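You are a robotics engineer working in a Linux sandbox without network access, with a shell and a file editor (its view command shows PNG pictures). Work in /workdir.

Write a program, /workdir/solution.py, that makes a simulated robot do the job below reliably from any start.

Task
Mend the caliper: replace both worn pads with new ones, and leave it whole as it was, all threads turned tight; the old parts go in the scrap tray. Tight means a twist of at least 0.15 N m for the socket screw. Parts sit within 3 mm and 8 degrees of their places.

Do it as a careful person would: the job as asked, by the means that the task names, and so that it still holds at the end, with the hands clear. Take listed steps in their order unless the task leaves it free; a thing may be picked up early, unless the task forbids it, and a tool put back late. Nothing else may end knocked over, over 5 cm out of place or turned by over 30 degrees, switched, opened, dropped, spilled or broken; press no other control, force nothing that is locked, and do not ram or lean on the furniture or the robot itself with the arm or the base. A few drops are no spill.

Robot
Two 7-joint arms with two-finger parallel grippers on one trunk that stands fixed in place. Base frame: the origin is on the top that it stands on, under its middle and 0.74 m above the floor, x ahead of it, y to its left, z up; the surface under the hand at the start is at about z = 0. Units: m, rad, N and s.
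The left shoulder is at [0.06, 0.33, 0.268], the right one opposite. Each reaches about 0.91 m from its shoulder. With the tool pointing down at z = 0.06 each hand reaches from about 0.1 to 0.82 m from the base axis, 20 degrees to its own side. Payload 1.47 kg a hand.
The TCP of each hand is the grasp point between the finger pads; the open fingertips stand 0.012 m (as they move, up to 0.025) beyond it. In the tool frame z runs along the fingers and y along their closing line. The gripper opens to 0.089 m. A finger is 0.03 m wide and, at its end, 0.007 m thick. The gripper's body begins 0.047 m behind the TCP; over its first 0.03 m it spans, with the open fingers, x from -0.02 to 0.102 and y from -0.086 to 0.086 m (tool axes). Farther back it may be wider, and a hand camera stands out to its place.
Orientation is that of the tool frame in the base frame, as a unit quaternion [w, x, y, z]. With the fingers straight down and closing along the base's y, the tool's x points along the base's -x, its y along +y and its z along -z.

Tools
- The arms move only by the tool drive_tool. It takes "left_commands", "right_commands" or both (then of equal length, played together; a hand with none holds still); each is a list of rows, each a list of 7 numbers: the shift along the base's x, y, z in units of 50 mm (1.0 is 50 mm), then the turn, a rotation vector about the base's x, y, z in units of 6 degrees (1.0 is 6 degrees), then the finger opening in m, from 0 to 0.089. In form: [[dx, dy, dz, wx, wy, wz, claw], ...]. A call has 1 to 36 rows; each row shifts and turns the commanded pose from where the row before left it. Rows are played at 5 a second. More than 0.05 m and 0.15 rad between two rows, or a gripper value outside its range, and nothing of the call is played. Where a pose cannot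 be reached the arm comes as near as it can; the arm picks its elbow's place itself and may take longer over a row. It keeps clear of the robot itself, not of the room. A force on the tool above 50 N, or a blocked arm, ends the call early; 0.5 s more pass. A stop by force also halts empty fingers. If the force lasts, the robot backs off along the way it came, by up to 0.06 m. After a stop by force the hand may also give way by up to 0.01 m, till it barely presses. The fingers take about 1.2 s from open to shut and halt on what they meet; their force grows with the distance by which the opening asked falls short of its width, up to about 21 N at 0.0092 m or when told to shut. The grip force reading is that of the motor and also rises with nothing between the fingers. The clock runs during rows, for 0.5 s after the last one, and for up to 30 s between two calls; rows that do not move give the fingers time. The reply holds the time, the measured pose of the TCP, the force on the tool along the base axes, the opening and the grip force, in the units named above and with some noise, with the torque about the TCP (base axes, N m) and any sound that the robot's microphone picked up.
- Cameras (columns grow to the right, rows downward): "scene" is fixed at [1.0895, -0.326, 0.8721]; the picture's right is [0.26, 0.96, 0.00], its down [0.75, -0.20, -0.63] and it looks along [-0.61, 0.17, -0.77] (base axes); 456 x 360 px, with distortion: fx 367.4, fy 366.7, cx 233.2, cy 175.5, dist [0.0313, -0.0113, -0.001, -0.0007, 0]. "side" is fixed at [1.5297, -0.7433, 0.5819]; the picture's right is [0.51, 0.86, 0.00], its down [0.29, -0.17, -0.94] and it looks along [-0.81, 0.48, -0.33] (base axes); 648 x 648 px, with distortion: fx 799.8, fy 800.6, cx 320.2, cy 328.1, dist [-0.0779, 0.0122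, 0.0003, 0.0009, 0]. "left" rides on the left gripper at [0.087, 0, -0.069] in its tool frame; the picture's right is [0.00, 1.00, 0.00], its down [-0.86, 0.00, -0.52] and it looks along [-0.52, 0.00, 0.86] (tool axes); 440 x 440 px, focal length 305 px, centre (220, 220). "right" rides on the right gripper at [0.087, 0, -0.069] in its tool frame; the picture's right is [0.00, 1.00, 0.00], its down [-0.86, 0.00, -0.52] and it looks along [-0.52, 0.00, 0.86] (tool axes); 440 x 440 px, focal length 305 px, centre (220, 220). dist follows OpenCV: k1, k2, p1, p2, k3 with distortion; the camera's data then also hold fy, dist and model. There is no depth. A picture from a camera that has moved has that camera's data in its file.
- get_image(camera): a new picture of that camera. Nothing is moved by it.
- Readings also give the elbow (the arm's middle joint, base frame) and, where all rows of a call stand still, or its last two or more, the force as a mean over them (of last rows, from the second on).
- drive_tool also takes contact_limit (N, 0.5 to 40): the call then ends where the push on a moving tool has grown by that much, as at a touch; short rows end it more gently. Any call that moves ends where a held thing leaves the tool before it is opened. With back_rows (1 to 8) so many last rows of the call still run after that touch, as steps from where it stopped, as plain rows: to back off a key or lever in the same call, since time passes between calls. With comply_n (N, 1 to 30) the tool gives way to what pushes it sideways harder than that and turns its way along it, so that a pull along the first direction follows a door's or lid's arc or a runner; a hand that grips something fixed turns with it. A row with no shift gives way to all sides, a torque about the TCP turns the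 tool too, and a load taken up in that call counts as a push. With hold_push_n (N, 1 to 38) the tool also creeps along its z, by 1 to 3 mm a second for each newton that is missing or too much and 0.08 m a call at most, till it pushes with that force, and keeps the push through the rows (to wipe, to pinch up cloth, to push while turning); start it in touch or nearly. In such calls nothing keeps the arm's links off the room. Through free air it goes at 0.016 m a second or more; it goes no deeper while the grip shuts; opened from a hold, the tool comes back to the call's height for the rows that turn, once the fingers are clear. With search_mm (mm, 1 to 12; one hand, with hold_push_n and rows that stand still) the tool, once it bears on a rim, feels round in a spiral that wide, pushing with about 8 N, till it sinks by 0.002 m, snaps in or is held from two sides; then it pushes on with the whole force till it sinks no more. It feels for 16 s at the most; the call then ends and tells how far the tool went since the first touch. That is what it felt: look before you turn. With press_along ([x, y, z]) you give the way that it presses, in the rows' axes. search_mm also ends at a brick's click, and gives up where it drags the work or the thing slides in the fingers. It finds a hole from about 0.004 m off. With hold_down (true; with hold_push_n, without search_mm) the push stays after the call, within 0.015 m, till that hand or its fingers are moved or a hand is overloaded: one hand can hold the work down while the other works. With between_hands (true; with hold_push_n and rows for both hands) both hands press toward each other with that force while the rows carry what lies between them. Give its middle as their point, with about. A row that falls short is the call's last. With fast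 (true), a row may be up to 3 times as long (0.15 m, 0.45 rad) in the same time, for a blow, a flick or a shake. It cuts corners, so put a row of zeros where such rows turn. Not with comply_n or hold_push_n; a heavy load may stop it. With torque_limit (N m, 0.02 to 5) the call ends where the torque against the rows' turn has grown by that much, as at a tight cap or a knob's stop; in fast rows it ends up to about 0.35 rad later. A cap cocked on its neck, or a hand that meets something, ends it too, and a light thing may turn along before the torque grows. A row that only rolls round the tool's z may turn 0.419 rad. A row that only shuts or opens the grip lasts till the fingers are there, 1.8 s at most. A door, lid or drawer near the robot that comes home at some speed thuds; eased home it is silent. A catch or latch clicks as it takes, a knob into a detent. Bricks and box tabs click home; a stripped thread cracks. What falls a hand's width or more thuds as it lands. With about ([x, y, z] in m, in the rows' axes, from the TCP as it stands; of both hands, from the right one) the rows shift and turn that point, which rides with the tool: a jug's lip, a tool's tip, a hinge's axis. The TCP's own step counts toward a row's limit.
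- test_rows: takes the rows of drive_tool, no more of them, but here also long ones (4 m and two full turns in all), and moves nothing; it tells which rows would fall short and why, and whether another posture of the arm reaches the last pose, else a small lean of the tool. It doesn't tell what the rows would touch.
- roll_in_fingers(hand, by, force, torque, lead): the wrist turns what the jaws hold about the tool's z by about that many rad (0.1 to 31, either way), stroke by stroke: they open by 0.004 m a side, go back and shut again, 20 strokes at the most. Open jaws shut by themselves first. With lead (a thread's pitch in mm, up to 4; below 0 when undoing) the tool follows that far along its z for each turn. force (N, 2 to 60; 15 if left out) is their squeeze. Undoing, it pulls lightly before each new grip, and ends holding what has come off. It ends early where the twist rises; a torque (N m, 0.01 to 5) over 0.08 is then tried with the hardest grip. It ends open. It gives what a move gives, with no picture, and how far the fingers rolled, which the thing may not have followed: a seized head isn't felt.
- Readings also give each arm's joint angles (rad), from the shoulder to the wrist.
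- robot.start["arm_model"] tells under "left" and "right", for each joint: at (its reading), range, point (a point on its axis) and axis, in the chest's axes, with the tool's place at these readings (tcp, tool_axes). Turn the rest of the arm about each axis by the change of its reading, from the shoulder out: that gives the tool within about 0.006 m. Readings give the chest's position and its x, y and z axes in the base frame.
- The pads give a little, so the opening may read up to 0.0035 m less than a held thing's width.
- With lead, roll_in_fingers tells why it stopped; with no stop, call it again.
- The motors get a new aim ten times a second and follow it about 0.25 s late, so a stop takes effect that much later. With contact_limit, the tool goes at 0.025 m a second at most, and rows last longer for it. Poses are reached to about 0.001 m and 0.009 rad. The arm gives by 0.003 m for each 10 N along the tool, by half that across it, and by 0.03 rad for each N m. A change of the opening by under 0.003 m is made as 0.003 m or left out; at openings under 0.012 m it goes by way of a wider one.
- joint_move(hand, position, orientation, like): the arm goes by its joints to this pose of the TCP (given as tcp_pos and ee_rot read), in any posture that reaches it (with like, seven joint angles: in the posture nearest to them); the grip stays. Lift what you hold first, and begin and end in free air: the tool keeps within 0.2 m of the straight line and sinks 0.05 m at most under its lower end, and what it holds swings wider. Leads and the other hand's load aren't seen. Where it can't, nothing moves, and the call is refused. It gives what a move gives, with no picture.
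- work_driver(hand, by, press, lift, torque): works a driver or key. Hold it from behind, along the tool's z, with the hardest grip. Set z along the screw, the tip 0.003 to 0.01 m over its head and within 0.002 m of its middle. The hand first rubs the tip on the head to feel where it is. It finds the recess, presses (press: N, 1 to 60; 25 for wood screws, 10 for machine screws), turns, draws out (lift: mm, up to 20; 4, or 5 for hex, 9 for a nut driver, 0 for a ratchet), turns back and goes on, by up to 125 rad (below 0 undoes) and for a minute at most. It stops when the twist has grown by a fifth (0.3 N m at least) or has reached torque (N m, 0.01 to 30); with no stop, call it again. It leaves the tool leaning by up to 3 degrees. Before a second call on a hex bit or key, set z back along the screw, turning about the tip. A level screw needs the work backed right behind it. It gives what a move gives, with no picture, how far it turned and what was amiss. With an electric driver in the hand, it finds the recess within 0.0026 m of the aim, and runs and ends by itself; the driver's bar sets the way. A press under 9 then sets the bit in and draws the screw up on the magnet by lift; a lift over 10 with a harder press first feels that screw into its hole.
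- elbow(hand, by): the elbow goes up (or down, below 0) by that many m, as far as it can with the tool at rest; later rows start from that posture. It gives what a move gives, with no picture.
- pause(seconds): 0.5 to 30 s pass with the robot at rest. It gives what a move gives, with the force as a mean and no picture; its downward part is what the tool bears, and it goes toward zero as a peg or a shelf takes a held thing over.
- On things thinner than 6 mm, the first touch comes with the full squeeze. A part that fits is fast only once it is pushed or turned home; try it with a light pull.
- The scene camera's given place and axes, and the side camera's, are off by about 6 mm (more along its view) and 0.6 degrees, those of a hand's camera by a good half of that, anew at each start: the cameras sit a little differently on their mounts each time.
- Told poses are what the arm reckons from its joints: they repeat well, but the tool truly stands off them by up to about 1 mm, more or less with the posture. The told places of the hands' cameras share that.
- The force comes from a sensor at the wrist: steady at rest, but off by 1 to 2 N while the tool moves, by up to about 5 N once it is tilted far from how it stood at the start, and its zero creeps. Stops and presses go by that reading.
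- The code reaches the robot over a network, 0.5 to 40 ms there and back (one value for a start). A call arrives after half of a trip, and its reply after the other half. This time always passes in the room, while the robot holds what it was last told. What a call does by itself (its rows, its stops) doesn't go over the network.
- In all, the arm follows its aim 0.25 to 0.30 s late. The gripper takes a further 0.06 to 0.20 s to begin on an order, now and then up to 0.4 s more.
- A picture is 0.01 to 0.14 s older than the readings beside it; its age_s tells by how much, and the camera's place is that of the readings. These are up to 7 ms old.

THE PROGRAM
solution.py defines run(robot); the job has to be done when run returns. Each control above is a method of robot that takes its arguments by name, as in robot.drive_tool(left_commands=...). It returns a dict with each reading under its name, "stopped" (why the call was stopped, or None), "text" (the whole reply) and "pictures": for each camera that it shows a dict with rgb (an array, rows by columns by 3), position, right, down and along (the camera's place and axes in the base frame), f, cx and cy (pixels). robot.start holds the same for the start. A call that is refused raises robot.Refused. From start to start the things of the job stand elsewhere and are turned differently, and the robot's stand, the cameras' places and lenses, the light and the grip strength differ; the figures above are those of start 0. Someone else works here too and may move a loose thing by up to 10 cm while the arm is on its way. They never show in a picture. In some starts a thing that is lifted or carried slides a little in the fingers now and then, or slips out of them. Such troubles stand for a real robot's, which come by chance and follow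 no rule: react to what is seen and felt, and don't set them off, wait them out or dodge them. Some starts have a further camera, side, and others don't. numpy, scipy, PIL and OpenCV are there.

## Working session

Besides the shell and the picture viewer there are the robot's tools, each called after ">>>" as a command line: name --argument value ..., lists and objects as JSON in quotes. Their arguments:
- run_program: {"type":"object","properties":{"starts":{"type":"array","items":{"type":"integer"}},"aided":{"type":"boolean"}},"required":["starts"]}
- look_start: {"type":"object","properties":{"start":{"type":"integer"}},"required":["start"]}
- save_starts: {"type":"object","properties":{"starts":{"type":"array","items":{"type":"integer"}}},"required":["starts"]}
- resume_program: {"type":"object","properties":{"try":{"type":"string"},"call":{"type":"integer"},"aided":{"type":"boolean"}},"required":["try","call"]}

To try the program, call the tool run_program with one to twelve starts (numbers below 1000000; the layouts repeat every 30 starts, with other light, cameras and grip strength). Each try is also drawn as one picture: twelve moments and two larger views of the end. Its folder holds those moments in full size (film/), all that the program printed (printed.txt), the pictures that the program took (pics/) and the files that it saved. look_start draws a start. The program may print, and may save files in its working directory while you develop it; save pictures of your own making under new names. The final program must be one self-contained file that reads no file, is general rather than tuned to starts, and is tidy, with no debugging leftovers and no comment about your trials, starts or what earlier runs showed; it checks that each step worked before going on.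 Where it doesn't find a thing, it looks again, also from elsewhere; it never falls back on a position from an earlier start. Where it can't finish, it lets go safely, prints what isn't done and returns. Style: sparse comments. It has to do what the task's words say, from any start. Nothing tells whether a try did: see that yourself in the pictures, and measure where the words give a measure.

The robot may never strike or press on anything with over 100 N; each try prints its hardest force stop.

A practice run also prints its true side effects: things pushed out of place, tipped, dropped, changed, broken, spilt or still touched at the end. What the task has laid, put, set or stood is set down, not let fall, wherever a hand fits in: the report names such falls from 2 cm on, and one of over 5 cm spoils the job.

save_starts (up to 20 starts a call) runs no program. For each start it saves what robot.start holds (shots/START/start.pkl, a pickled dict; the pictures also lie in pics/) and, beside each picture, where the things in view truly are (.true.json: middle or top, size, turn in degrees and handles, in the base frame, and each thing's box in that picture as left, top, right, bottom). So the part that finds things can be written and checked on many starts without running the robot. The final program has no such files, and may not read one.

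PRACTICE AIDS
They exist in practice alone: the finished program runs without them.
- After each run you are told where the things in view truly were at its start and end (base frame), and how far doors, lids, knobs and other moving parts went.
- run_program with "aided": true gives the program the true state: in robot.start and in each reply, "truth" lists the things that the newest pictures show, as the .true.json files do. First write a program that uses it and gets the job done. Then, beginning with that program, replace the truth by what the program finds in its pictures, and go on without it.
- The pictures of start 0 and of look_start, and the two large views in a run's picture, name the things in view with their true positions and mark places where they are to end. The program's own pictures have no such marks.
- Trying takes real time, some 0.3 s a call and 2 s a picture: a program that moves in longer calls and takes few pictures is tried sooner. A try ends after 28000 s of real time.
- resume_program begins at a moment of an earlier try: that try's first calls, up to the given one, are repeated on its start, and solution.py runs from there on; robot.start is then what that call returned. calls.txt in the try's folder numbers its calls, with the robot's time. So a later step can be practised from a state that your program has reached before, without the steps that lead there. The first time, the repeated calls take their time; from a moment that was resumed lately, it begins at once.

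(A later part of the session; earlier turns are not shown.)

```bash
cd /workdir && cat src/50_bench.py
```

```text
# ---------------------------------------------------------------- finding things and getting about

class Thing:
    def __init__(self, name, shape, T, base=None):
        self.name, self.shape, self.pose, self.base = name, shape, T, base
        self.lost = False
        self.seats = [(base, inv(base.pose) @ T)] if base else []

    def root(self):
        return self.base.root() if self.base else self


def filled(shape, part, seats):
    for T in seats:
        shape = shape.joined(part, T)
    return shape


# how each thing looks at the start: shape, then the tint, height and width of its boldest patch, and its symmetry
FIRST_LOOKS = {
    'caliper': (CALIPER.joined(filled(BAR, SCREW, SCREWS_IN_BAR), BAR_SEAT), 'red', 0.08, 0.16, 180),
    'leaflet': (LEAFLET, 'red', 0.1, 0.3, 360),
    'tray': (TRAY, 'orange', 0.01, 0.17, 90),
    'holder': (HOLDER.joined(KEY, KEY_IN_HOLDER), 'yellow', 0.092, 0.05, 360),
    'rack': (filled(RACK, NEW_PAD, PADS_IN_RACK), 'blue', 0.05, 0.09, 360),
}
CAMERA_IN_TOOL = pose((0.087, 0, -0.069), turn(Y * -0.545) @ turn(Z * np.pi / 2))


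class Bench:
    """What is known of the things on the bench, and the ways to look at them and to move among them."""

    def __init__(self, robot):
        self.robot = robot
        self.arms = [Arm(robot, side) for side in ('left', 'right')]
        self.things, self.far, self.near = {}, [], []
        self.held, self.hold, self.grasp = None, None, None

    def add(self, name, shape, T, base=None):
        self.things[name] = Thing(name, shape, base.pose @ T if base else T, base)
        return self.things[name]

    def shift(self, thing, T):
        """Gives a thing a new pose; what sits in it goes along."""
        for other in self.things.values():
            if other.base is thing:
                self.shift(other, T @ inv(thing.pose) @ other.pose)
        thing.pose = T

    def boxes(self, *skip):
        """The boxes of all things but those to skip, the held one where the hand has it."""
        if self.held:
            self.held.pose = self.arm.pose @ self.hold
        return [b for t in self.things.values() if t not in skip and not t.lost for b in placed(t.pose, t.shape.boxes)]

    def obstacles(self):
        leaflet, bar = self.things.get('leaflet'), self.things.get('bar')
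        wide = placed(leaflet.pose, leaflet.shape.boxes) if leaflet else [box(215, 1100, -900, 900, 0, 270)]
        heads = placed(bar.pose, LOOSE_HEADS) if bar and not bar.base and bar is not self.held else []
        return self.boxes(self.held, leaflet) + grown(wide, 0.008) + heads + [box(-500, 1500, -1200, 1200, -100, 0)]

    def room(self, postures, opening, loaded=False):
        """The least gap between the arm, in any of the postures, and what stands around it."""
        hand = hand_balls(opening)
        if loaded and self.held:
            load = at(self.hold, self.held.shape.edges[::3, :3])
            hand = np.vstack([hand, np.c_[load, np.full(len(load), 0.004)]])
        tools, links = zip(*map(self.arm.link_balls, postures))
        hands, links = np.vstack([balls_at(T, hand) for T in tools]), np.vstack(links)
        return min(clearance(np.vstack([hands, links]), self.obstacles() + ROBOT[:3]), clearance(hands, ROBOT[3:]))

    def stations(self, T, joints):
        """Poses over T, each with its posture, from which a swing may start or at which it may end."""
        found = [(0, T, joints)]
        inward = (self.arm.shoulder - T[:3, 3]) * [1, 1, 0]
        for rise in (0.04, 0.08, 0.13, 0.2):
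            for pull in (0, 0.4, 0.8):
                A = pose(Z * rise + inward / norm(inward) * rise * pull) @ T
                posture = self.arm.posture(A, joints, 3.0)
                if posture is not None:
                    found.append((rise, A, posture))
                    break
        return found

    def route(self, T, opening):
        """A way to T: the pose to rise to, then the pose and posture to swing to. None if there is no clear one."""
        arm = self.arm
        goal = arm.posture(T, roll=2.9)
        if goal is None or self.room([goal], opening) < -0.004:
            return None
        if np.abs(goal - arm.joints).max() < 0.3 and self.room(np.linspace(arm.joints, goal, 4)[1:], opening, True) > 0:
            return arm.aim, None, None
        best = np.clip(self.room([arm.joints, goal], opening, True), -0.015, 0) - 0.002, None
        ends = itertools.product(self.stations(arm.aim, arm.joints), self.stations(T, goal))
        for (_, A, first), (_, B, last) in sorted(ends, key=lambda pair: pair[0][0] + pair[1][0]):
            swing = np.linspace(first, last, 24)
            heights = [arm.chain(joints)[0][2, 3] for joints in swing]
            if min(heights) > min(A[2, 3], B[2, 3]) - 0.04:
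                room = self.room(np.vstack([swing, (arm.joints + first) / 2, (last + goal) / 2]), opening, True)
                if room > best[0] + 0.001:
                    best = room, (A, B, last)
                if room > 0.012:
                    break
        return best[1]

    def travel(self, T, claw=None, route=None):
        """Takes the hand to T through free air: straight if that is near, else up, across by the joints and down."""
        arm = self.arm
        route = route or self.route(T, max(arm.opening, claw or 0))
        if route is None:
            raise Trouble('there is no clear way for the arm')
        A, B, last = route
        if A is not arm.aim:
            arm.move(A)
            self.check_move()
        if B is not None:
            arm.jump(B, last)
            self.check_move()
        if B is not T or claw not in (None, arm.claw):
            arm.move(T, claw=claw)
            self.check_move()
        if norm(arm.pose[:3, 3] - T[:3, 3]) > 0.008:
            arm.aim = arm.pose
            raise Trouble('the arm fell short of its place')

    def approach(self, T, by, claw=None):
        """Moves straight to T if that is close, else travels to the pose by first."""
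        gap = gap_between(self.arm.aim, T)
        if norm(gap[:2]) > 0.04 or abs(gap[2]) > 0.07 or norm(gap[3:]) > 0.25:
            self.travel(by, claw)
        if norm(gap_between(self.arm.aim, T) / spread_of(1, 1, 1, 1, 1, 1)) > 1:
            self.arm.move(T)
            self.check_move()

    def rise(self, height, step=0.035):
        """Takes the hand straight up to that height, if it is lower."""
        if height > self.arm.aim[2, 3]:
            self.arm.move(raised(self.arm.aim, height - self.arm.aim[2, 3]), step)
            self.check_move()

    def lose(self, part, reason):
        part.base, part.lost = None, True
        raise Trouble(f'the {part.name} {reason}')

    def check_hold(self):
        arm, part = self.arm, self.held
        if part and (arm.opening < max(self.grasp.width - 0.0045, MM) or 'left the tool' in (arm.stopped or '')):
            part.pose, self.held = arm.pose @ self.hold, None
            self.lose(part, 'has slipped out of the fingers')

    def check_move(self):
        self.check_hold()
        if self.arm.stopped:
            raise Trouble(f'the arm was stopped: {self.arm.stopped}')

    def look(self, target, distance, avoid=()):
        """A picture of a point from that distance, from a bearing unlike those of the views to avoid."""
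        choices = []
        for yaw, tilt in itertools.product(rad(np.arange(0, 360, 30)), rad((0, 15, 30, -15))):
            T = flat(0, 0, yaw) @ DOWN @ spin(Y * tilt)
            camera = T @ CAMERA_IN_TOOL
            T = pose(target - at(camera, np.array([0, -0.12, 1]) * distance)) @ T
            joints = self.arm.posture(T)
            if joints is not None:
                alike = sum(max(camera[:3, 0] @ view.camera[:3, 0], 0) for view in avoid)
                choices.append((0.3 * np.abs(joints - self.arm.joints).max() + abs(tilt - 0.3) + 2 * alike, T, joints))
        for _, T, joints in sorted(choices, key=lambda choice: choice[0]):
            route = self.room([joints], self.arm.opening, True) > 0.015 and self.route(T, self.arm.opening)
            if route:
                self.travel(T, route=route)
                return self.arm.view()
        return None

    def fixed_views(self):
        names = [name for name in self.robot.start['pictures'] if name not in ('left', 'right')]
        return [View(self.robot.get_image(camera=name)['pictures'][name]) for name in names]

    def guesses(self, name, views):
        """Poses on the bench that a thing may have, each with its score, the best first."""
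        shape, tint, height, width, period = FIRST_LOOKS[name]
        step = max(0.009, width / 18)
        region = (self.things['caliper'].pose[:2, 3], 0.55) if self.things else ((0.6, 0), 0.8)
        found = []
        for x, y in likely_spots(views, tint, height, width, *region):
            _, T = scan(shape, yawed(flat(x, y, 0), np.arange(0, period, 12)),
                        grid(X, Y, max(0.045, width * 0.45), step), views, blur=step)
            found.append(scan(shape, yawed(T, np.arange(-9, 10, 3)), grid(X, Y, 0.016, 0.004), views, blur=0.006))
        return sorted(found, key=lambda pair: -pair[0])

    def find_caliper(self):
        """Finds the caliper, picks the arm for it and parks the other one."""
        self.far = [View(picture) for picture in self.robot.start['pictures'].values()]
        for self.arm in self.arms:
            self.rise(0.42)
        score, T = self.guesses('caliper', self.far)[0]
        if score < 0.55:
            for self.arm in self.arms:
                self.far += filter(None, [self.look(np.array([0.45, self.arm.shoulder[1] * 0.8, 0]), 0.55)])
                self.park()
            self.far += self.fixed_views()
            score, T = self.guesses('caliper', self.far)[0]
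        if score < 0.4:
            raise Trouble('the caliper is not to be seen')
        self.add('caliper', CALIPER, T)
        self.arm, worker = sorted(self.arms, key=lambda arm: -norm(arm.shoulder - T[:3, 3]))
        self.park()
        self.arm = worker

    def overviews(self):
        """Yields the sets of views to search in: first those at hand, then more from round the caliper."""
        for k, (x, y) in enumerate(((0, 0), (0.27, 0), (-0.27, 0), (0, 0.27), (0, -0.27), (0.3, 0.25), (-0.3, -0.25))):
            if k >= len(self.near):
                self.near.append(self.look(at(self.things['caliper'].pose, (x, y, 0)), 0.55, [*filter(None, self.near)]))
                self.far += self.fixed_views() if k == 0 else []
            if k == len(self.near) - 1:
                yield [*filter(None, self.near)]
                yield [*filter(None, self.near)] + self.far

    def find_leaflet(self):
        for views in self.overviews():
            score, T = self.guesses('leaflet', views)[0]
            trace('leaflet', len(views), score, T[:2, 3], np.degrees(yaw_of(T)))
            if score > 0.6:
                return self.add('leaflet', LEAFLET, T)
        raise Trouble('the leaflet is not to be seen')

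    def find(self, name):
        """Tries the likely places of a thing, each with a look from close by."""
        shape, tried = FIRST_LOOKS[name][0], []
        for views in self.overviews():
            for score, T in self.guesses(name, views):
                if score < 0.5 or any(norm(T[:3, 3] - other) < 0.05 for other in tried):
                    continue
                tried.append(T[:3, 3])
                view = self.look(T[:3, 3], 0.33)
                if view:
                    _, T = search(shape, yawed(T, np.arange(0, 360, 10)), [view], 0.06, self.boxes())
                    fits = [sight(shape, way, view, STANDING, self.boxes()) for way in yawed(T, (0, 180))]
                    T, share = max(fits, key=lambda fit: fit[1])
                    trace('find', name, len(views), score, tried[-1], [round(float(f[1]), 2) for f in fits], T[:2, 3], np.degrees(yaw_of(T)))
                    if share > 0.55:
                        return self.add(name, shape, T)
        raise Trouble(f'the {name} is not to be seen')

    def park(self):
        side = np.sign(self.arm.shoulder[1])
        T = flat(0.2, side * 0.64, np.pi + side * 1.15, 0.45) @ DOWN
        if norm(self.arm.pose[:3, 3] - T[:3, 3]) > 0.2:
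            self.arm.jump(T, self.arm.posture(T))
            self.check_move()

    def calibrate(self):
        """Finds how the hand camera sits on its mount, from views of the caliper all round."""
        caliper, arm = self.things['caliper'], self.arm
        heading = np.arctan2(*(caliper.pose[:3, 3] - arm.shoulder)[1::-1])
        for height in (0.24, 0.22):
            way = 1 if arm.joints[6] * arm.axes[6, 2] > 0 else -1
            poses = [pose(caliper.pose[:3, 3]) @ flat(0, 0, heading) @ flat(0, y, np.pi + way * angle, height) @ DOWN
                     for y, angle in ((-0.04, 2.1), (0.04, 0.7), (-0.04, -0.7), (0.04, -2.1))]
            self.travel(poses[0])
            views = [arm.view()]
            for T in poses[1:]:
                steps = arm.roll(arm.aim, gap_between(arm.aim, T)[5])
                arm.play(steps + arm.leg(steps[-1][0], T) + [(T, arm.claw)])
                self.check_move()
                views.append(arm.view())
            result = mount_from(FIRST_LOOKS['caliper'][0], caliper.pose, views)
            if result:
                arm.mount, caliper.pose = result
                return
        raise Trouble('the hand camera could not be gauged')
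```

```bash
cd /workdir && cat src/60_handling.py
```

```text
# ---------------------------------------------------------------- picking and placing

Grip = namedtuple('Grip', 'tool point width claw cost')
HOVER, NEAR = 0.09, 0.032
IN_PLACE = spread_of(1.5, 1.5, 0.4, 0.1, 0.1, 0.7)
FUMBLES = np.array([(0, 0, 0), (0, 0, 0), (1, 0, 0), (-1, 0, 0), (0, 1, 0), (0, -1, 0),
                    (1, 1, 0), (-1, -1, 0), (1, -1, 0), (-1, 1, 0)]) * 1.2 * MM


def grips(height, closing, width, depth, leans, cost=0.0):
    """Grips round a point on a part's z, closing along its 'x' or 'y', leaning about the closing line."""
    found = []
    for flip, lean in itertools.product((0, np.pi), sorted({s * rad(a) for a in leans for s in (-1, 1)})):
        tip = (depth - 4 * abs(np.sin(lean))) * MM
        tool = (flat(0, 0, flip + (closing == 'x') * np.pi / 2, height * MM) @ DOWN @ spin(Y * lean)
                @ pose((0.0108 * np.sin(lean), 0, tip - tip_at(width * MM))))
        found.append(Grip(tool, Z * height * MM, width * MM, (width + 9) * MM, cost + abs(lean) + 2 * lean ** 2))
    return found


PAD_GRIPS = grips(61, 'x', 30, 6.5, (0, 10, 20, 30, 45)) + grips(62, 'y', 5, 6.5, (0, 8, 15, 23, 32, 42), 0.6)
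GRIPS = {
    BAR: grips(13, 'x', 24, 8, (0, 10, 20)),
    SPRING: grips(11, 'x', 35, 7, (0, 10, 20, 45)) + grips(12, 'y', 10.5, 6.5, (0, 10), 0.6),
    WORN_PAD: PAD_GRIPS,
    NEW_PAD: PAD_GRIPS,
    KEY: grips(85, 'y', 18, 21, (0, 10, 20)),
    SCREW: grips(4, 'x', 13, 3, (0, 10, 20)) + grips(4, 'y', 13, 3, (0, 10, 20)),
}


def over(T, height):
    """The tool pose T drawn back upward, square to its closing line."""
    way = Z - T[:3, 1] * T[2, 1]
    return pose(way / norm(way) * height) @ T


def grip_balls(grip):
    return np.vstack([hand_balls(grip.claw), hand_balls(grip.width + MM)])


def from_above(tools, grip):
    """For which of the tool poses the hand points downward and is clear of the bench."""
    balls, ups = grip_balls(grip), np.asarray(tools)[..., 2, :]
    return (ups[..., 2] < -0.4) & ((ups[..., :3] @ balls[:, :3].T - balls[:, 3]).min(-1) > -ups[..., 3])


class Handler(Bench):
    """Takes parts and sets them down, looking before each touch."""

    def locate(self, thing, view):
        """Finds a thing again in a fresh picture, and looks further if it has been moved. True if it had been."""
        before = thing.pose
        if thing.name == 'caliper':
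            T, share = sight(thing.shape, before, view, IN_PLACE, self.boxes(thing))
            if share > 0.4:
                self.shift(thing, T)
            return False
        carried = [t for t in self.things.values() if t.base is thing and t.shape is not WORN_PAD]
        shape, others = thing.shape, self.boxes(thing, *carried)
        for part in carried:
            shape = shape.joined(part.shape, inv(before) @ part.pose)
        T, share = sight(shape, before, view, STANDING, others)
        trace('locate', thing.name, share, gap_between(before, T))
        views = [view]
        while share < 0.55:
            turns = np.arange(-40, 41, 8) if len(views) < 3 else np.arange(0, 360, 8)
            _, T = search(shape, yawed(before, turns), views[-2:], 0.125, others)
            T, share = refine(shape, T, views[-1:], STANDING, others)
            trace('searched', thing.name, share, gap_between(before, T))
            if share < 0.55:
                self.rise(0.2)
                view = self.look(before[:3, 3], 0.33, views) if len(views) < 4 else None
                if view is None and thing.shape in GRIPS:
                    self.lose(thing, 'is not where it was')
                if view is None:
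                    raise Trouble(f'the {thing.name} is not to be found')
                views.append(view)
        for twin in self.things.values():
            if twin is not thing and twin.shape is thing.shape and norm((twin.pose - T)[:3, 3]) < 0.01:
                twin.pose = before
        self.shift(thing, T)
        moved = gap_between(before, T)
        return norm(moved[:3]) > 0.025 or norm(moved[3:]) > 0.2

    def reaches(self, T, grip):
        """How awkward it is to come down to the tool pose T with this grip; None if that can't be done."""
        low = self.arm.posture(T) if from_above(T, grip) else None
        high = None if low is None else self.arm.posture(over(T, HOVER), low)
        if high is None:
            return None
        hands = np.vstack([balls_at(over(T, h), grip_balls(grip)) for h in (0, 0.008, 0.02, 0.045, HOVER)])
        links = np.vstack([self.arm.link_balls(joints)[1] for joints in (low, high)])
        if min(clearance(np.vstack([hands, links]), self.obstacles() + ROBOT[:3]), clearance(hands, ROBOT[3:])) < 0:
            return None
        both = np.array([low, high])
        strains = [0.95 - both[:, 3].min(), 2 * (both[:, 3].max() - 2.75), np.abs(both[:, 4]).max() - 1,
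                   -0.6 - both[:, 5].min(), -1.5 * (T[2, 0] + 0.2)]
        return 0.05 * low[6] ** 2 + np.maximum(strains, 0).sum()

    def plan(self, part, places, choice):
        """The best grip that suits the part where it is and at one of the places (cost, pose), with that place."""
        start, best, patience = part.pose, (np.inf, None, None), 200
        poses, pairs = np.reshape([T for _, T in places], (-1, 4, 4)), []
        for grip in choice:
            effort = 0 if part is self.held else self.reaches(start @ grip.tool, grip)
            if effort is not None:
                pairs += [(grip.cost + effort + cost + 0.5 * max(T[2] @ grip.tool[:, 2] - grip.tool[2, 2], 0), grip, T)
                          for cost, T in itertools.compress(places, from_above(poses @ grip.tool, grip))]
        for cost, grip, T in sorted(pairs, key=lambda pair: pair[0]):
            patience -= best[1] is not None
            if cost >= best[0] or not patience:
                break
            part.pose = T
            effort = self.reaches(T @ grip.tool, grip)
            if effort is not None and cost + effort < best[0]:
                best = cost + effort, grip, T
        part.pose = start
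        return best[1:]

    def inspect(self, part, view):
        """Finds a part in a fresh picture. True if it is not where it was thought to be."""
        if part.base is None:
            return self.locate(part, view)
        if self.locate(part.root(), view):
            return True
        T, share = sight(part.shape, part.pose, view, spread_of(1.2, 1.2, 0.5, 1, 0.5, 1), self.boxes(part))
        trace('inspect', part.name, share, gap_between(part.pose, T))
        if share < 0.3:
            self.lose(part, 'is not in its place')
        if share > 0.45:
            part.pose = T
        return False

    def take(self, part, places, choice=None):
        """Picks a part up with a grip that suits one of the places, and gives that place."""
        arm, choice = self.arm, GRIPS[part.shape] if choice is None else choice
        for _ in range(5):
            grip, place = self.plan(part, places(), choice)
            if grip is None:
                raise Trouble(f'no grip suits the {part.name}')
            trace('take', part.name, grip.width, np.round(grip.tool[:3, 2], 2), place[:3, 3])
            self.travel(over(part.pose @ grip.tool, HOVER), grip.claw)
            for height in (HOVER,) if part.root().name == 'caliper' else (HOVER, NEAR):
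                T = part.pose @ grip.tool
                if height < HOVER:
                    self.approach(over(T, height), over(T, HOVER), grip.claw)
                if self.inspect(part, arm.view()):
                    break
            else:
                if self.pinch(part.pose @ grip.tool, grip):
                    self.lift(part, grip)
                    return place
                choice = [other._replace(cost=other.cost + 0.6 * (other is grip)) for other in choice]
            self.rise(T[2, 3] + HOVER)
        self.lose(part, 'could not be gripped')

    def pinch(self, T, grip):
        """Comes down to the tool pose T and shuts the fingers. True if they then stand at the grip's width."""
        arm = self.arm
        self.approach(over(T, NEAR), over(T, HOVER), grip.claw)
        arm.settle(over(T, NEAR), Z * 0.02, 0.6 * MM)
        there = arm.move(T, 0.004, contact_limit=7)
        if not there and norm(gap_between(arm.pose, T)[:3]) < 1.8 * MM:
            there = arm.move(over(arm.pose, MM))
        if there and arm.grip(0) and -0.004 < arm.opening - grip.width < 0.002:
            return True
        trace('missed', arm.stopped, arm.opening, gap_between(arm.pose, T), arm.force)
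        arm.grip(grip.claw)
        arm.move(over(T, NEAR))
        return False

    def lift(self, part, grip):
        arm = self.arm
        seen = inv(arm.pose) @ part.pose
        slide = gap_between(inv(grip.tool), seen)
        self.held, self.hold, self.grasp = part, nudged(inv(grip.tool), slide * [1, 0, 1, 0, 1, 0]), grip
        start = arm.aim
        trace('gripped', arm.opening, slide, arm.force)
        if not arm.move(raised(start, 0.028), 0.004, contact_limit=12):
            trace('lift stopped', arm.stopped, arm.force)
            self.check_hold()
            arm.move(start, 0.004, contact_limit=12)
            self.release(part.base)
            raise Stuck(f'the {part.name} does not come free')
        part.base = None
        arm.move(raised(start, HOVER), 0.021)
        self.check_move()

    def gauge(self, view):
        """Looks whether the part has slid in the fingers, and if so how it lies now. True if it has swung far."""
        arm, part, point = self.arm, self.held, self.grasp.point
        T = arm.pose @ self.hold
        across = arm.pose[:3, 1]
        along = np.cross(across, Z) / norm(np.cross(across, Z))
        axes = pose(at(T, point), np.c_[along, across, np.cross(along, across)])
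        fitted, share = refine(part.shape, T, [view], spread_of(0.4, 0.3, 1.5, 0.4, 1, 0.4), axes=axes)
        to_beat = share + 0.08
        for swing in sorted(range(-80, 81, 4), key=abs):
            if share > 0.74 or swing == -16 and share > 0.58:
                break
            _, slid = scan(part.shape, [axes @ spin(Y * rad(swing)) @ inv(axes) @ T],
                           grid(along, Z, 0.0075, 0.75 * MM) - Z * 0.003, [view], blur=0.5 * MM)
            slid, better = refine(part.shape, slid, [view], spread_of(1.5, 0.5, 1.5, 0.7, 2, 0.7), axes=axes)
            if better > to_beat:
                trace('gauge wide', swing, share, better, gap_between(T, slid))
                fitted, share, to_beat = slid, better, better + 0.03
        swung = norm(gap_between(T, fitted)[3:]) > 0.09
        change = gap_between(inv(axes) @ T, inv(axes) @ fitted)
        trace('gauge', part.name, share, change, arm.opening)
        if share > 0.4 and (np.abs(change) > spread_of(1.5, 1.5, 1.5, 1.5, 1.2, 1.5)).any():
            trace('SLID')
            self.hold = inv(arm.pose) @ fitted
        return share > 0.4 and swung

    def tool_for(self, target):
        """The tool pose that brings the held part to target, if the arm has room there."""
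        T = target @ inv(self.hold)
        joints = self.arm.posture(T, roll=2.9)
        if joints is None or self.room([joints], self.arm.opening) < -0.002:
            raise Trouble(f'there is no room to set the {self.held.name} down as it is held')
        return T

    def lower(self, target, entry):
        """Brings the held part down to target by feel, from entry above it. Gives how far short it stopped."""
        arm = self.arm
        T = self.tool_for(target)
        self.approach(raised(T, entry), raised(T, entry + 0.012))
        arm.settle(raised(T, entry), self.hold[:3, 3], 0.45 * MM)
        if self.held.shape is BAR and target[2, 3] > 0.1:
            # the loose screws tug at the bar as they find their holes, so it passes that height briskly
            arm.move(raised(T, 0.0035))
        marks = [(entry - 0.012, 0.0015), (0.006, 0.004), (-0.004, 0.001)] if entry > 0.025 else [(-0.004, 0.001)]
        steps, last = [], arm.aim
        for height, step in marks:
            steps += arm.leg(last, raised(T, height), step)
            last = raised(T, height)
        arm.play(steps, contact_limit=5)
        self.check_hold()
        short = (arm.pose @ self.hold)[2, 3] - target[2, 3]
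        trace('lowered', self.held.name, short, arm.stopped, arm.force, gap_between(target, arm.pose @ self.hold))
        return short

    def release(self, base):
        arm, part = self.arm, self.held
        part.pose, part.base, self.held = arm.pose @ self.hold, base, None
        arm.grip(self.grasp.claw)
        arm.play(arm.leg(arm.aim, over(arm.aim, 0.02), 0.01) + arm.leg(over(arm.aim, 0.02), over(arm.aim, HOVER)))
        self.check_move()
        if base and base.shape is CALIPER:
            self.inspect(part, arm.view())

    def put(self, base, place, entry, slack):
        """Sets the held part down at a place in base's frame, or on the bench if there is no base."""
        arm, part = self.arm, self.held
        part.seats[1:] = [(base, place)] if base else part.seats[1:]
        for attempt, offset in enumerate(FUMBLES):
            for _ in range(3):
                self.travel(raised(self.tool_for(base.pose @ place if base else place), entry + 0.012))
                view = arm.view()
                swung = self.gauge(view)
                if base and base.shape is TRAY:
                    place, swung = pose(place[:3, 3], (inv(base.pose) @ arm.pose @ self.hold)[:3, :3]), False
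                if not swung and not (base and self.locate(base, view)):
                    break
            target = (base.pose @ place if base else place) @ pose(offset)
            short = self.lower(target, entry)
            if short < slack and (not base or part.shape is BAR):
                self.hold = inv(arm.pose) @ raised(arm.pose @ self.hold, -short)
            if short < slack and (part.shape is not KEY or not base or attempt > 2 or not self.locate(base, arm.view())):
                return self.release(base)
            self.rise((target @ inv(self.hold))[2, 3] + entry + 0.012, 0.01)
        raise Trouble(f'the {part.name} does not go into its place')
```

```bash
cd /workdir && cat src/65_keeping.py
```

```text
# ---------------------------------------------------------------- parts that have gone astray

# pairs of faces to pinch: their middle (mm), the axis across them, their distance (mm) and a cost
PAD_FACES = [((0, 0, 61), 0, 30, 0.2), ((0, 0, 61), 1, 5, 0.5), ((0, 0, 34), 2, 68, 0),
             ((-33, 0, 26), 2, 52, 0.5), ((33, 0, 26), 2, 52, 0.5)]
FACES = {
    NEW_PAD: PAD_FACES + [((0, 9, 40), 0, 84, 0)],
    WORN_PAD: PAD_FACES,
    KEY: [((0, 0, 85), 0, 70, 0), ((0, 0, 85), 1, 18, 0), ((-22, 0, 85), 2, 20, 0.5), ((22, 0, 85), 2, 20, 0.5),
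          ((0, 0, 55), 0, 6, 2), ((0, 0, 20), 0, 6, 3), ((0, 0, 20), 1, 6, 3)],
    SPRING: [((0, 0, 11), 0, 35, 0), ((0, -3, 16), 0, 35, 0.5), ((0, 3, 16), 0, 35, 0.5), ((0, 0, 12), 1, 10.5, 0.3),
             ((0, 0, 0.4), 0, 80, 0.3), ((0, 0, 9), 2, 18, 1), ((-32, 0, 0.4), 1, 13, 2), ((32, 0, 0.4), 1, 13, 2)],
    BAR: [((0, y, 10), 0, 24, abs(y) / 40) for y in (0, -25, 25)] + [((0, 0, 10), 2, 19.5, 0.3)],
    SCREW: [((0, 0, 4), 0, 13, 0), ((0, 0, 4), 1, 13, 0), ((0, 0, -15), 0, 8, 3), ((0, 0, -15), 1, 8, 3)],
}
# the ways to lie, in degrees from upright, and the angles to let go at on the way back to upright, the best first
RESTS = {NEW_PAD: (-15, -90, 90), WORN_PAD: (-90, 90), KEY: (86, 180), SPRING: (0, 90, 180), BAR: (0, 90, 180),
         SCREW: (83, 180)}
STOPS = {NEW_PAD: (-90, -50, -18, 90), WORN_PAD: (-90, 90), KEY: (86, -86, 60, -60),
         SPRING: (18, -18, 90, -90, 115, -115), BAR: (35, -35, 122, -122), SCREW: (83, -83, 120, -120)}


class Keeper(Handler):
    """Finds parts that were dropped or knocked, and gives each part a safe place."""

    def free_places(self, part, angle=0):
        """Clear places on the bench, each with a cost, for a part tipped by angle or, with None, as it is."""
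        centre, cell = self.things['caliper'].pose[:3, 3] * [1, 1, 0], 0.005

        def cells(points):
            return np.clip((points - centre)[..., :2] / cell + 150, 0, 299).astype(np.int32)

        prints = [cells(at(B, CORNERS * half)) for B, half in self.boxes(part)]
        free = cv2.fillConvexPoly(np.zeros((300, 300), np.uint8), cv2.convexHull(np.vstack(prints)), 1)
        free = cv2.dilate(free, np.ones((7, 7)))
        for corners in prints + [cells(at(B, CORNERS * half)) for B, half in ROBOT]:
            cv2.fillConvexPoly(free, cv2.convexHull(corners), 0)
        gaps = cv2.distanceTransform(free, cv2.DIST_L2, 5) * cell
        spots, places = centre + grid(X, Y, 0.4, 0.02), []
        rest = part.shape.resting(part.pose if angle is None else flat(0, 0, yaw_of(part.pose)) @ part.shape.lying(angle))
        for swing in rad(np.arange(-180, 180, 30)):
            T = flat(0, 0, swing) @ rest
            under = cells(spots[:, None] + at(T, part.shape.edges[::4, :3]))
            gap = gaps[under[..., 1], under[..., 0]].min(1)
            costs = norm(spots - centre, axis=1) + 12 * np.maximum(0.05 - gap, 0) + 0.05 * abs(swing)
            places += [(costs[k], pose(spots[k]) @ T) for k in np.argsort(costs)[:25] if gap[k] > 0.015]
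        return places

    def tray_places(self, tilts):
        """Ways to rest a pad on its lower edge in the tray, tilted so far that it lies down gently."""
        tray = self.things['tray']
        others = [at(t.pose, t.shape.middle) for t in self.things.values() if t.base is tray]
        places = []
        for quarter, face, tilt, back in itertools.product(range(4), (0, 1), tilts, (-0.068, -0.034, 0)):
            foot = tray.pose @ flat(0, 0, quarter * np.pi / 2, 0.004) @ pose((0, back, 0))
            middle = at(foot, Y * 0.034)
            stacked = any(norm((middle - other)[:2]) < 0.062 for other in others)
            T = foot @ pose(Z * (0.003 + 0.003 * (1 - face) + 0.01 * stacked)) @ spin(X * -rad(tilt))
            cost = max(56 - tilt, 0) / 40 + 0.5 * stacked + 0.4 * (back == -0.034)
            places.append((cost, T @ flat(0, 0, face * np.pi)))
        return places

    def pad_seats(self, pad, base, seats):
        """Those of the seats in base that hold no other pad."""
        pads = [t for t in self.things.values() if t.shape in (NEW_PAD, WORN_PAD) and t is not pad and t.base is base]
        return [seat for seat in seats if all(norm((base.pose @ seat - t.pose)[:3, 3]) > 0.025 for t in pads)]

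    def homes(self, part):
        """Where a part may wait: places (cost, pose) by the thing that takes it there, or None for the bench."""
        caliper, tray, holder, rack = (self.things[name] for name in ('caliper', 'tray', 'holder', 'rack'))
        if part.shape is WORN_PAD:
            return {tray: self.tray_places((90, 75, 56, 40, 20))}
        if part.shape is KEY:
            angles = np.arange(0, 360, 30)
            return {holder: list(zip(2.0 * (angles % 180 > 0), yawed(holder.pose @ KEY_IN_HOLDER, angles)))}
        if part.shape is SCREW:
            return {caliper: [(0, T) for T in yawed(caliper.pose @ part.seats[0][1], np.arange(0, 360, 30))]}
        if part.shape is NEW_PAD:
            slots = PADS_IN_RACK + [spin(Z * np.pi) @ T for T in PADS_IN_RACK]
            return {base: [(0, base.pose @ T) for T in self.pad_seats(part, base, seats)]
                    for base, seats in ((caliper, NEW_PAD_SEATS), (rack, slots))}
        return {None: self.free_places(part)[::4]}

    def stops(self, part):
        """Places to lay a part down another way round, best where the hand can then lean in from its top end."""
        places = []
        for k, angle in enumerate(STOPS[part.shape] + (None,)):
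            for cost, T in self.free_places(part, angle)[::7]:
                top, heading = at(T, np.array(FACES[part.shape][0][0]) * MM), np.arctan2(T[1, 2], T[0, 2])
                tool = flat(*top[:2], heading, 0.03) @ DOWN @ spin(Y * rad(58)) @ pose(Z * -0.02)
                if part is self.held or norm(gap_between(part.pose, T) / spread_of(100, 100, 50, 55, 55, 55)) > 1:
                    cramped = self.reaches(tool, GRIPS[part.shape][0]) is None
                    places.append((cost + 6 + 3 * k + 2 * cramped, T))
        return places + [(cost + 2, raised(T, 0.012)) for cost, T in places]

    def set_down(self, base, places):
        """Sets the held part down at the best of the places that its grip allows. True if there was one."""
        entry = 0.054 if base and base.shape is CALIPER else 0.037 if base else 0.02
        to_base = inv(base.pose) if base else np.eye(4)
        for _ in range(3):
            hold = self.hold
            place = self.plan(self.held, places, [self.grasp._replace(tool=inv(hold))])[1]
            if place is None:
                break
            try:
                self.put(base, to_base @ place, entry, 0.008 if base else 0.014)
                return True
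            except Trouble as trouble:
                trace('set_down', trouble)
                if not self.held:
                    raise
                self.rise(0.2, 0.01)
            if self.hold is hold:
                break
        return False

    def bring_home(self, part):
        """Sets the held part down where it may wait. If the grip does not allow that, it goes on the bench anyhow."""
        if not any(self.set_down(*home) for home in self.homes(part).items()):
            if not self.set_down(None, self.stops(part)):
                raise Trouble(f'there is no room to set the {part.name} down')
            part.lost = True

    def pinches(self, part):
        """Grips for a part however it lies: on each pair of its faces, as deep as the fingers get there."""
        found, obstacles = [], self.obstacles()
        for point, axis, width, cost in FACES[part.shape]:
            point, width = np.array(point) * MM, width * MM
            claw = min(width + 0.009, OPEN)
            for way, lean, aside in itertools.product((1, -1), rad((0, -15, 15, -30, 30, -42, 42, -54, 54, -64, 64)),
                                                      (0, -7, 7, -11, 11, -13.5, 13.5)):
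                y = way * part.pose[:3, axis]
                if abs(y[2]) > 0.75:
                    break
                x = np.cross(y, -Z) / norm(np.cross(y, -Z))
                tips = pose(at(part.pose, point), np.c_[x, y, np.cross(x, y)]) @ spin(Y * lean) @ pose(X * aside * MM)
                depths = (depth for depth in (8, 5, 3, 1.5, 0) if clearance(
                    balls_at(tips @ pose(Z * (depth * MM - tip_at(claw))), hand_balls(claw)), obstacles) > 0.4 * MM)
                for depth in itertools.islice(depths, 2):
                    tool = inv(part.pose) @ tips @ pose(Z * (depth * MM - tip_at(width)))
                    effort = cost + 0.15 * (8 - depth) + 0.003 * aside ** 2 + 0.3 * abs(lean)
                    found.append(Grip(tool, point, width, claw, effort))
        return found

    def ground(self, points):
        """How high the known things reach over each point."""
        boxes = self.boxes(self.things['leaflet'])
        local, halves = in_boxes(boxes, points)
        tops = np.array([B[2, 3] + np.abs(B[2, :3]) @ half for B, half in boxes])
        return ((np.abs(local[:, :2]) < halves[:, :2]).all(1) * tops[:, None]).max(0)

    def spot(self, part, centre, span, views):
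        """The best fit of a part in one of its seats or lying near centre: its merit, edge share, pose and base."""
        shape, others = part.shape, self.boxes()
        twins = [b for t in self.things.values() if t.shape is shape and not t.lost for b in placed(t.pose, shape.boxes)]
        views = [view.without(grown(twins, MM)) for view in views]
        bare = [view.without(grown(others, 2 * MM)) for view in views]
        shifts = grid(X, Y, span, 0.006)
        shifts[:, 2] = self.ground(centre + shifts)
        starts = [scan(shape, [part.pose], np.outer(np.arange(0, 0.2, 0.003), -Z), views, blur=4 * MM)[1]]
        fits = [(0, 0, part.pose, None)]

        def note(T, share, level, base=None):
            points = at(T, shape.edges[:, :3])
            gap = clearance(np.c_[points, np.zeros(len(points))], others)
            if base or min(gap, points[:, 2].min()) > -0.003 and (level or gap < 0.006):
                score = scan(shape, [T], np.zeros((1, 3)), views, others, MM)[0]
                fits.append((score + share + 0.05 * bool(base) - 0.2 * (not level), share, T, base))

        for angle, on_bench in itertools.product(RESTS[shape], (True, False)):
            some = shifts[(shifts[:, 2] == 0) == on_bench]
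            if len(some):
                poses = [T @ shape.lying(angle) for T in yawed(pose(centre), np.arange(0, 360, 12))]
                starts.append(scan(shape, poses, some, bare if on_bench else views, blur=4 * MM)[1])
                _, T = search(shape, starts[-1:], views, 0.006, others)
                note(*refine(shape, T, views, STANDING, others), on_bench)
        for start in starts:
            note(*climb(shape, start, views, others), False)
        for base, seat in part.seats:
            note(*refine(shape, base.pose @ seat, views, spread_of(1.5, 1.5, 0.7, 2, 0.7, 1.5), others), True, base)
        trace('spot', part.name, [(round(float(f[0]), 2), round(float(f[1]), 2)) for f in fits])
        return max(fits, key=lambda fit: fit[0])

    def views_of(self, point, distance):
        views = []
        for _ in range(3):
            views += filter(None, [self.look(point, distance, views)])
        return views

    def hunt(self, part):
        """Looks for a lost part from several sides, first where it was last and then all round."""
        last, best = at(part.pose, part.shape.middle) * [1, 1, 0], (0.9, 0, None, None)
        self.arm.grip(OPEN)
        for shift in sorted(grid(X, Y, 0.18, 0.18), key=norm):
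            merit, _, T, _ = self.spot(part, last + shift, 0.15, self.views_of(last + shift + Z * 0.03, 0.32))
            if merit > 0.75:
                middle = at(T, part.shape.middle)
                fit = self.spot(part, middle * [1, 1, 0], 0.084, self.views_of(middle, 0.22))
                best = max(best, fit, key=lambda fit: fit[0])
                trace('hunt', part.name, fit[0], fit[1], fit[3] and fit[3].name, at(fit[2], part.shape.middle), np.round(fit[2][:3, :3].T, 2).tolist())
            if best[0] > 1.25:
                break
        if best[2] is None:
            raise Trouble(f'the {part.name} is lost')
        part.pose, part.base, part.lost = best[2], best[3], False
        tray = self.things['tray']
        if part.shape is WORN_PAD and np.abs(at(inv(tray.pose) @ part.pose, part.shape.middle)).max() < 0.07:
            part.base = tray

    def in_order(self, part):
        """Whether a thing is in a seat, or stands where the fingers can take it as usual."""
        if part.base or part.shape not in GRIPS:
            return True
        return upright(part.pose) and any(grip.cost < 0.3 and self.reaches(part.pose @ grip.tool, grip) is not None
                                          for grip in GRIPS[part.shape])

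    def restore(self, part):
        """Finds a part if it is lost and, grip by grip, stands it up where it may wait."""
        for _ in range(7):
            if part.lost:
                self.hunt(part)
            if part is not self.held:
                if self.in_order(part):
                    return
                self.take(part, lambda: sum(self.homes(part).values(), self.stops(part)), self.pinches(part))
                self.gauge(self.arm.view())
            self.bring_home(part)
        raise Trouble(f'the {part.name} could not be stood up again')

    def recover(self):
        """Sets down what the hand holds and puts all parts in order."""
        self.rise(0.2, 0.01)
        for part in sorted(self.things.values(), key=lambda part: part is not self.held):
            self.restore(part)
```

```bash
cd /workdir && cat src/70_screws.py src/80_job.py
```

```text
# ---------------------------------------------------------------- screws

PITCH, THREAD, SOCKET = 1.25 * MM, 7.3 * MM, 4.3 * MM
HEAD_TOP, BAR_TOP = 0.128, 0.1285
TIGHT = 0.35


class Fitter(Keeper):
    """Turns the screws with the key, stroke by stroke, and follows them by the depth of its tip."""

    def head(self, end):
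        """The top of a screw's head when it is home."""
        return at(self.things['caliper'].pose, (0, end * 0.058, HEAD_TOP))

    def sweep(self, head, hold):
        """The widest range of the key's yaw, in whole sixths of a turn, that the arm can follow over a head."""
        step, good = rad(5), []
        for yaw in np.arange(72) * step:
            postures = [self.arm.posture(flat(*head[:2], yaw, head[2] + h) @ inv(hold), roll=2.73) for h in (0, 0.03)]
            good.append(all(p is not None for p in postures) and self.room(postures[:1], 0.018) > 0.008)
        count, first = max((len(list(itertools.takewhile(bool, good[k:] + good[:k]))), k) for k in range(72))
        middle, half = (first + (count - 1) / 2) * step, np.clip((count - 1) // 12, 0, 5) * np.pi / 6
        return middle - half, middle + half

    def take_key(self):
        if self.held:
            return
        key, heads = self.things['key'], [self.head(end) for end in (-1, 1)]
        choice = []
        for grip in sorted(GRIPS[KEY], key=lambda grip: grip.cost):
            if all(grip.cost <= other.cost for other in choice) and self.reaches(key.pose @ grip.tool, grip) is not None:
                span = min(np.ptp(self.sweep(head, inv(grip.tool))) for head in heads)
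                choice += [grip._replace(cost=grip.cost + max(4 - span, 0))] * int(span > 1)
        if not choice:
            raise Trouble('the key cannot be worked on the screws')
        self.take(key, lambda: [(0, key.pose)], choice)

    def return_key(self):
        key, holder = self.things['key'], self.things['holder']
        for _ in range(3):
            if key.base is holder and abs(key.pose[:3, 0] @ holder.pose[:3, 0]) < 0.35:
                return
            self.take_key()
            self.bring_home(key)
            if not key.base:
                break
        raise Trouble('the key is not back in its holder')

    def key_at(self, point, yaw):
        return flat(*point[:2], yaw, point[2]) @ inv(self.hold)

    def tip(self, tool):
        return at(tool, self.hold[:3, 3])

    def key_yaw(self, near):
        return near + wrap(yaw_of(self.arm.aim @ self.hold) - near)

    def arc(self, point, start, end, step=0.41):
        """Steps that turn the key on its tip; they may be long only as far as the hand just rolls."""
        tool = inv(self.hold)
        rolls = norm(tool[:2, 2]) < np.sin(rad(12.5))
        step = min(step, max(0.14, rolls * 1.5 * MM / max(norm(tool[:2, 3]), MM)))
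        count = max(int(np.ceil(abs(end - start) / step)), 1)
        return [(self.key_at(point, yaw), 0) for yaw in np.linspace(start, end, count + 1)[1:]]

    def press(self, steps, **options):
        """Plays steps while the key is pushed down."""
        arm = self.arm
        done = arm.play(steps, hold_push_n=5, press_along=[0, 0, -1], **options)
        arm.aim = raised(arm.aim, arm.pose[2, 3] - arm.aim[2, 3] - done * 1.5 * MM)
        self.check_hold()

    def hop(self, point, height):
        """Lifts the key's tip to height and takes it over to point."""
        arm = self.arm
        way = [arm.aim, raised(arm.aim, max(height - self.tip(arm.aim)[2], 0))]
        way += [self.key_at(np.r_[point[:2], z], self.key_yaw(0)) for z in (height, point[2])]
        arm.play([step for A, B in zip(way, way[1:]) for step in arm.leg(A, B) * 2])
        self.check_move()

    def feel(self, point, gap):
        """Touches down on a point from gap above it. Gives how much higher the tip came to rest."""
        self.hop(point + Z * gap, HEAD_TOP + 0.017)
        self.press([(self.arm.aim, 0)] * 8)
        trace('felt', self.tip(self.arm.pose)[2] - point[2], self.arm.force)
        return self.tip(self.arm.pose)[2] - point[2]

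    def feel_screw(self, end):
        """Feels the key's length on the bar and then the rim of a screw's head. Gives how far that stands out."""
        arm, caliper = self.arm, self.things['caliper']
        longer = self.feel(at(caliper.pose, (0, end * 0.026, BAR_TOP)), 0.005)
        self.hold = inv(arm.pose) @ raised(arm.pose @ self.hold, -longer)
        return self.feel(at(caliper.pose, (0, end * 0.0525, HEAD_TOP)), THREAD + 0.006)

    def ready_key(self, end, way):
        """Brings the key over the bar near a screw and sights both. Grips the key anew if it has slid far."""
        arm, caliper = self.arm, self.things['caliper']
        spot = at(caliper.pose, (0, end * 0.026, BAR_TOP + 0.022))
        for _ in range(8):
            self.take_key()
            yaws = np.linspace(*self.sweep(self.head(end), self.hold)[::way], 20)
            yaw = next((yaw for yaw in yaws if arm.posture(self.key_at(spot + Z * 0.008, yaw), roll=2.75) is not None), None)
            if yaw is not None:
                self.travel(self.key_at(spot, yaw))
                view = arm.view()
                self.gauge(view)
                self.locate(caliper, view)
                slide = gap_between(inv(self.grasp.tool), self.hold)
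                first, last = self.sweep(self.head(end), self.hold)
                if -0.009 < slide[2] < 0.013 and abs(slide[4]) < 0.11 and first < last:
                    return first, last
            self.return_key()
        raise Trouble('the key does not stay put in the fingers')

    def draw_key(self, height):
        """Draws the key up till its tip is at height, working it loose if it binds."""
        arm = self.arm
        for wiggle in (0.05, -0.1, 0.1, -0.1, 0.1, 0):
            free = arm.move(raised(arm.aim, max(height - self.tip(arm.aim)[2], 0)), 0.004, contact_limit=10)
            self.check_hold()
            if free and self.tip(arm.pose)[2] > height - 1.5 * MM:
                return
            trace('BINDS', free, arm.force, arm.moment, self.tip(arm.pose)[2] - height)
            arm.aim = raised(arm.aim, arm.pose[2, 3] - arm.aim[2, 3])
            if not free:
                arm.play(self.arc(self.tip(arm.aim) - Z * MM, self.key_yaw(0), self.key_yaw(0) + wiggle) * 2)
        raise Trouble('the key is stuck in a screw')

    def stroke(self, head, rise, start, end, step=0.41, **options):
        """Sets the key into a head that stands at rise and turns it. Gives the rise that its tip then tells."""
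        arm = self.arm
        over = head + Z * (rise + 0.0035)
        self.draw_key(max(over[2], self.tip(arm.pose)[2] + 0.003))
        trace('  drawn', (self.tip(arm.pose) - head) * 1000, arm.force)
        back = self.arc(self.tip(arm.aim), self.key_yaw((start + end) / 2), start)
        arm.play(back + arm.leg(back[-1][0], self.key_at(over, start)))
        self.check_move()
        arm.settle(arm.aim, self.hold[:3, 3], 0.7 * MM)
        trace('  poised', (self.tip(arm.pose) - over) * 1000, arm.force, arm.moment)
        self.press([(arm.aim, 0)] * 3 + self.arc(over, start, end, step), **options)
        trace('stroke', (self.tip(arm.pose) - head) * 1000 + [0, 0, 4.3], arm.force, arm.moment, arm.joints[[2, 6]], arm.stopped)
        return self.tip(arm.pose)[2] - head[2] + SOCKET

    def tighten(self, head, end):
        """Goes on turning a seated screw in small steps. True once the twist is well over what is asked."""
        arm = self.arm
        yaw, twist = self.key_yaw(end + 2.6), 0
        while twist < TIGHT and yaw > end - 0.1:
            steps = self.arc(np.r_[head[:2], self.tip(arm.aim)[2]], yaw, yaw - 0.1, 0.05)
            self.press(steps + steps[-1:] * 2)
            twist, yaw = arm.moment[2], yaw - 0.1
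            trace('tighten', twist, self.tip(arm.pose)[2] - head[2] + SOCKET)
        for _ in range(8):
            if arm.moment[2] > 0.08:
                arm.play(self.arc(self.tip(arm.aim), yaw, yaw + 0.04) * 2)
                yaw += 0.04
                trace('eased', arm.moment)
        return twist >= TIGHT

    def run_out(self, head, rise, first, last):
        """Undoes a screw by the rest of its thread, and on till it turns without rising. False if the key misses."""
        gain = (last - first) / (2 * np.pi) * PITCH
        left, idle = THREAD - rise + PITCH, 0
        while left > 0 or idle < 1.3 * PITCH:
            told = self.stroke(head, rise, first, last)
            if not -0.0028 < told - rise < gain + 0.0024:
                return False
            told, left = min(told, rise + idle + gain + 0.3 * MM, THREAD), left - gain
            idle, rise = (0, told) if told > rise + 0.4 * MM else (idle + gain, rise)
        return True

    def run_in(self, head, rise, first, last):
        """Does a screw up till it is tight, or till the key misses or the screw won't go on. True if tight."""
        gain, idle = (first - last) / (2 * np.pi) * PITCH, 0
        while idle < 2 * PITCH:
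            near = rise - idle < gain + 0.6 * MM
            told = self.stroke(head, rise, first, last, 0.14 if near else 0.41, torque_limit=0.15)
            if not -0.002 - gain < told - rise < 0.0027:
                break
            idle, rise = (0, told) if told < rise - 0.3 * MM else (idle + gain, rise)
            if self.arm.stopped and (rise - idle > 0.002 or self.tighten(head, last)):
                return rise - idle <= 0.002
        return False

    def work_screw(self, end, undo):
        """Turns a screw out till it is free of its thread, or in till it is tight."""
        way, run = (1, self.run_out) if undo else (-1, self.run_in)
        done, best, fumbles = False, -np.inf, 0
        while fumbles < len(FUMBLES) - 1:
            first, last = self.ready_key(end, -way if done else way)[::way]
            rise = self.feel_screw(end)
            if not -0.002 < rise < THREAD + 0.003:
                fumbles += 3
                continue
            best, fumbles = (way * rise, 0) if way * rise > best + 0.5 * MM else (best, fumbles + 1)
            if done and (rise > THREAD + (-0.8 if fumbles else 0.3) * MM if undo else rise < 0.9 * MM):
                return self.draw_key(HEAD_TOP + 0.025)
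            done = run(self.head(end) + FUMBLES[fumbles] * 1.3, rise, first, last)
            self.draw_key(HEAD_TOP + 0.023)
            if fumbles % 4 == 3 and not done:
                self.return_key()
        self.draw_key(HEAD_TOP + 0.025)
        raise Unturned('a screw could not be turned ' + ('out' if undo else 'tight'))

# ---------------------------------------------------------------- the job

class Job(Fitter):
    def prepare(self):
        self.things, self.near = {}, []
        self.find_caliper()
        self.find_leaflet()
        self.calibrate()
        caliper = self.things['caliper']
        self.add('bar', BAR, BAR_SEAT, caliper)
        _, holder, rack = (self.find(name) for name in ('tray', 'holder', 'rack'))
        rack.shape, holder.shape = RACK, HOLDER
        self.add('key', KEY, KEY_IN_HOLDER, holder)
        for k in (0, 1):
            self.add(f'new pad {k + 1}', NEW_PAD, PADS_IN_RACK[k], rack)
            self.add(f'worn pad {k + 1}', WORN_PAD, PAD_SEATS[k], caliper)
            self.add(f'spring {k + 1}', SPRING, SPRING_SEATS[k], caliper)

    def set_aside(self, name):
        part = self.things[name]
        if part.base or part.pose[2, 3] > 0.01:
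            self.put(None, self.take(part, lambda: self.free_places(part)), 0.02, 0.008)

    def take_off_bar(self):
        try:
            self.set_aside('bar')
        except Stuck:
            for end in (-1, 1):
                self.work_screw(end, True)
            raise

    def scrap(self, name):
        pad, tray = self.things[name], self.things['tray']
        if pad.base is tray:
            return
        place = self.take(pad, lambda: self.tray_places((56, 46, 36, 20)), [g for g in PAD_GRIPS if g.width > 0.02])
        self.put(tray, inv(tray.pose) @ place, 0.045, 0.03)
        foot = pad.pose[:3, 3] * [1, 1, 0] + Z * 0.009
        pad.pose = pose(foot, turn(np.cross(pad.pose[:3, 2], -Z) * np.arcsin(pad.pose[2, 2])) @ pad.pose[:3, :3])
        view = self.look(tray.pose[:3, 3], 0.33)
        if view and self.locate(tray, view):
            self.lose(pad, 'may have missed the tray')

    def fit(self, name, seats, entry, slack=3.5 * MM):
        """Puts a part into one of the seats, which are given in the caliper's frame."""
        part, caliper = self.things[name], self.things['caliper']
        for tries_left in range(3, -1, -1):
            if part.base is caliper:
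                misses = [gap_between(caliper.pose @ seat, part.pose) for seat in seats]
                trace('fitted', name, min(misses, key=norm))
                if any(norm(miss[:3]) < 2.6 * MM and norm(miss[3:]) < rad(6) for miss in misses):
                    return
            if tries_left:
                place = self.take(part, lambda: [(0, caliper.pose @ seat) for seat in seats])
                seat = min(seats, key=lambda seat: norm(gap_between(caliper.pose @ seat, place)))
                self.put(caliper, seat, entry, slack)
        raise Trouble(f'the {name} does not sit right')

    def fit_pad(self, k):
        pad = self.things[f'new pad {k + 1}']
        self.fit(pad.name, self.pad_seats(pad, self.things['caliper'], NEW_PAD_SEATS), 0.054)

    def fit_spring(self, k):
        caliper = self.things['caliper']
        pad = min((inv(caliper.pose) @ t.pose for t in self.things.values() if t.shape is NEW_PAD),
                  key=lambda T: norm(T[:3, 3] - SPRING_SEATS[k][:3, 3]))
        x, y, _ = at(pad, Z * 0.06)
        seat = SPRING_SEATS[k].copy()
        seat[:2, 3] = x, (y + seat[1, 3]) / 2
        self.fit(f'spring {k + 1}', [seat, seat @ spin(Z * np.pi)], 0.022)

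    def fit_screw(self, k):
        """Looks for a screw in its hole in the bar, and puts it there if it is not."""
        name, caliper = f'screw {k + 1}', self.things['caliper']
        if name not in self.things:
            self.add(name, SCREW, SCREW_SEATS[k], caliper)
        screw = self.things[name]
        view = screw.base and self.look(screw.pose[:3, 3], 0.2)
        if view:
            screw.pose, share = sight(SCREW, screw.pose, view, spread_of(4, 4, 1, 1, 1, 1), self.boxes(screw))
            trace('screw', share, gap_between(caliper.pose @ SCREW_SEATS[k], screw.pose))
            if share < 0.4:
                self.lose(screw, 'is not in the bar')
        self.fit(name, yawed(SCREW_SEATS[k], np.arange(0, 360, 10)), 0.02)

    def do_up(self, k):
        try:
            self.work_screw(2 * k - 1, False)
        except Unturned:
            self.return_key()
            self.fit_screw(k)
            raise

    def steps(self):
        both = (0, 1)
        return ([(f'undo screw {k + 1}', partial(self.work_screw, 2 * k - 1, True)) for k in both]
                + [('put the key down', self.return_key), ('take off the bar', self.take_off_bar)]
                + [(f'take off spring {k + 1}', partial(self.set_aside, f'spring {k + 1}')) for k in both]
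                + [(f'scrap worn pad {k + 1}', partial(self.scrap, f'worn pad {k + 1}')) for k in both]
                + [(f'fit new pad {k + 1}', partial(self.fit_pad, k)) for k in both]
                + [(f'fit spring {k + 1}', partial(self.fit_spring, k)) for k in both]
                + [('fit the bar', partial(self.fit, 'bar', [BAR_SEAT, BAR_SEAT @ spin(Z * np.pi)], 0.02, 0.005))]
                + [(f'tighten screw {k + 1}', partial(self.do_up, k)) for k in both]
                + [('put the key back', self.return_key)])

    def attempt(self, step):
        """Does a step. Where it fails, puts things in order and tries again."""
        for tries_left in range(9, -1, -1):
            try:
                if tries_left < 9 and 'key' in self.things:
                    self.recover()
                return step()
            except (Trouble, self.robot.Refused) as trouble:
                trace('TROUBLE', trouble)
                if not tries_left:
                    raise

    def withdraw(self):
        """Sets down what the hand still holds and takes the hand up, clear of the work."""
        arm = self.arm
        with suppress(Trouble, self.robot.Refused):
            if self.held:
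                self.rise(0.2, 0.01)
                self.bring_home(self.held)
        if self.held:
            arm.move(raised(arm.aim, -arm.aim[2, 3]), 0.01, contact_limit=5)
            arm.grip(self.grasp.claw)
        arm.move(raised(arm.aim, max(0.24 - arm.aim[2, 3], 0)), 0.02)


def run(robot):
    job = Job(robot)
    steps = [('find the things', job.prepare)] + job.steps()
    for k, (_, step) in enumerate(steps):
        try:
            job.attempt(step)
        except (Trouble, robot.Refused) as trouble:
            print(f'Stopped: {trouble}. Not done: {", ".join(name for name, _ in steps[k:])}.')
            break
    else:
        print('Both pads are replaced and both screws are tight.')
    job.withdraw()
```

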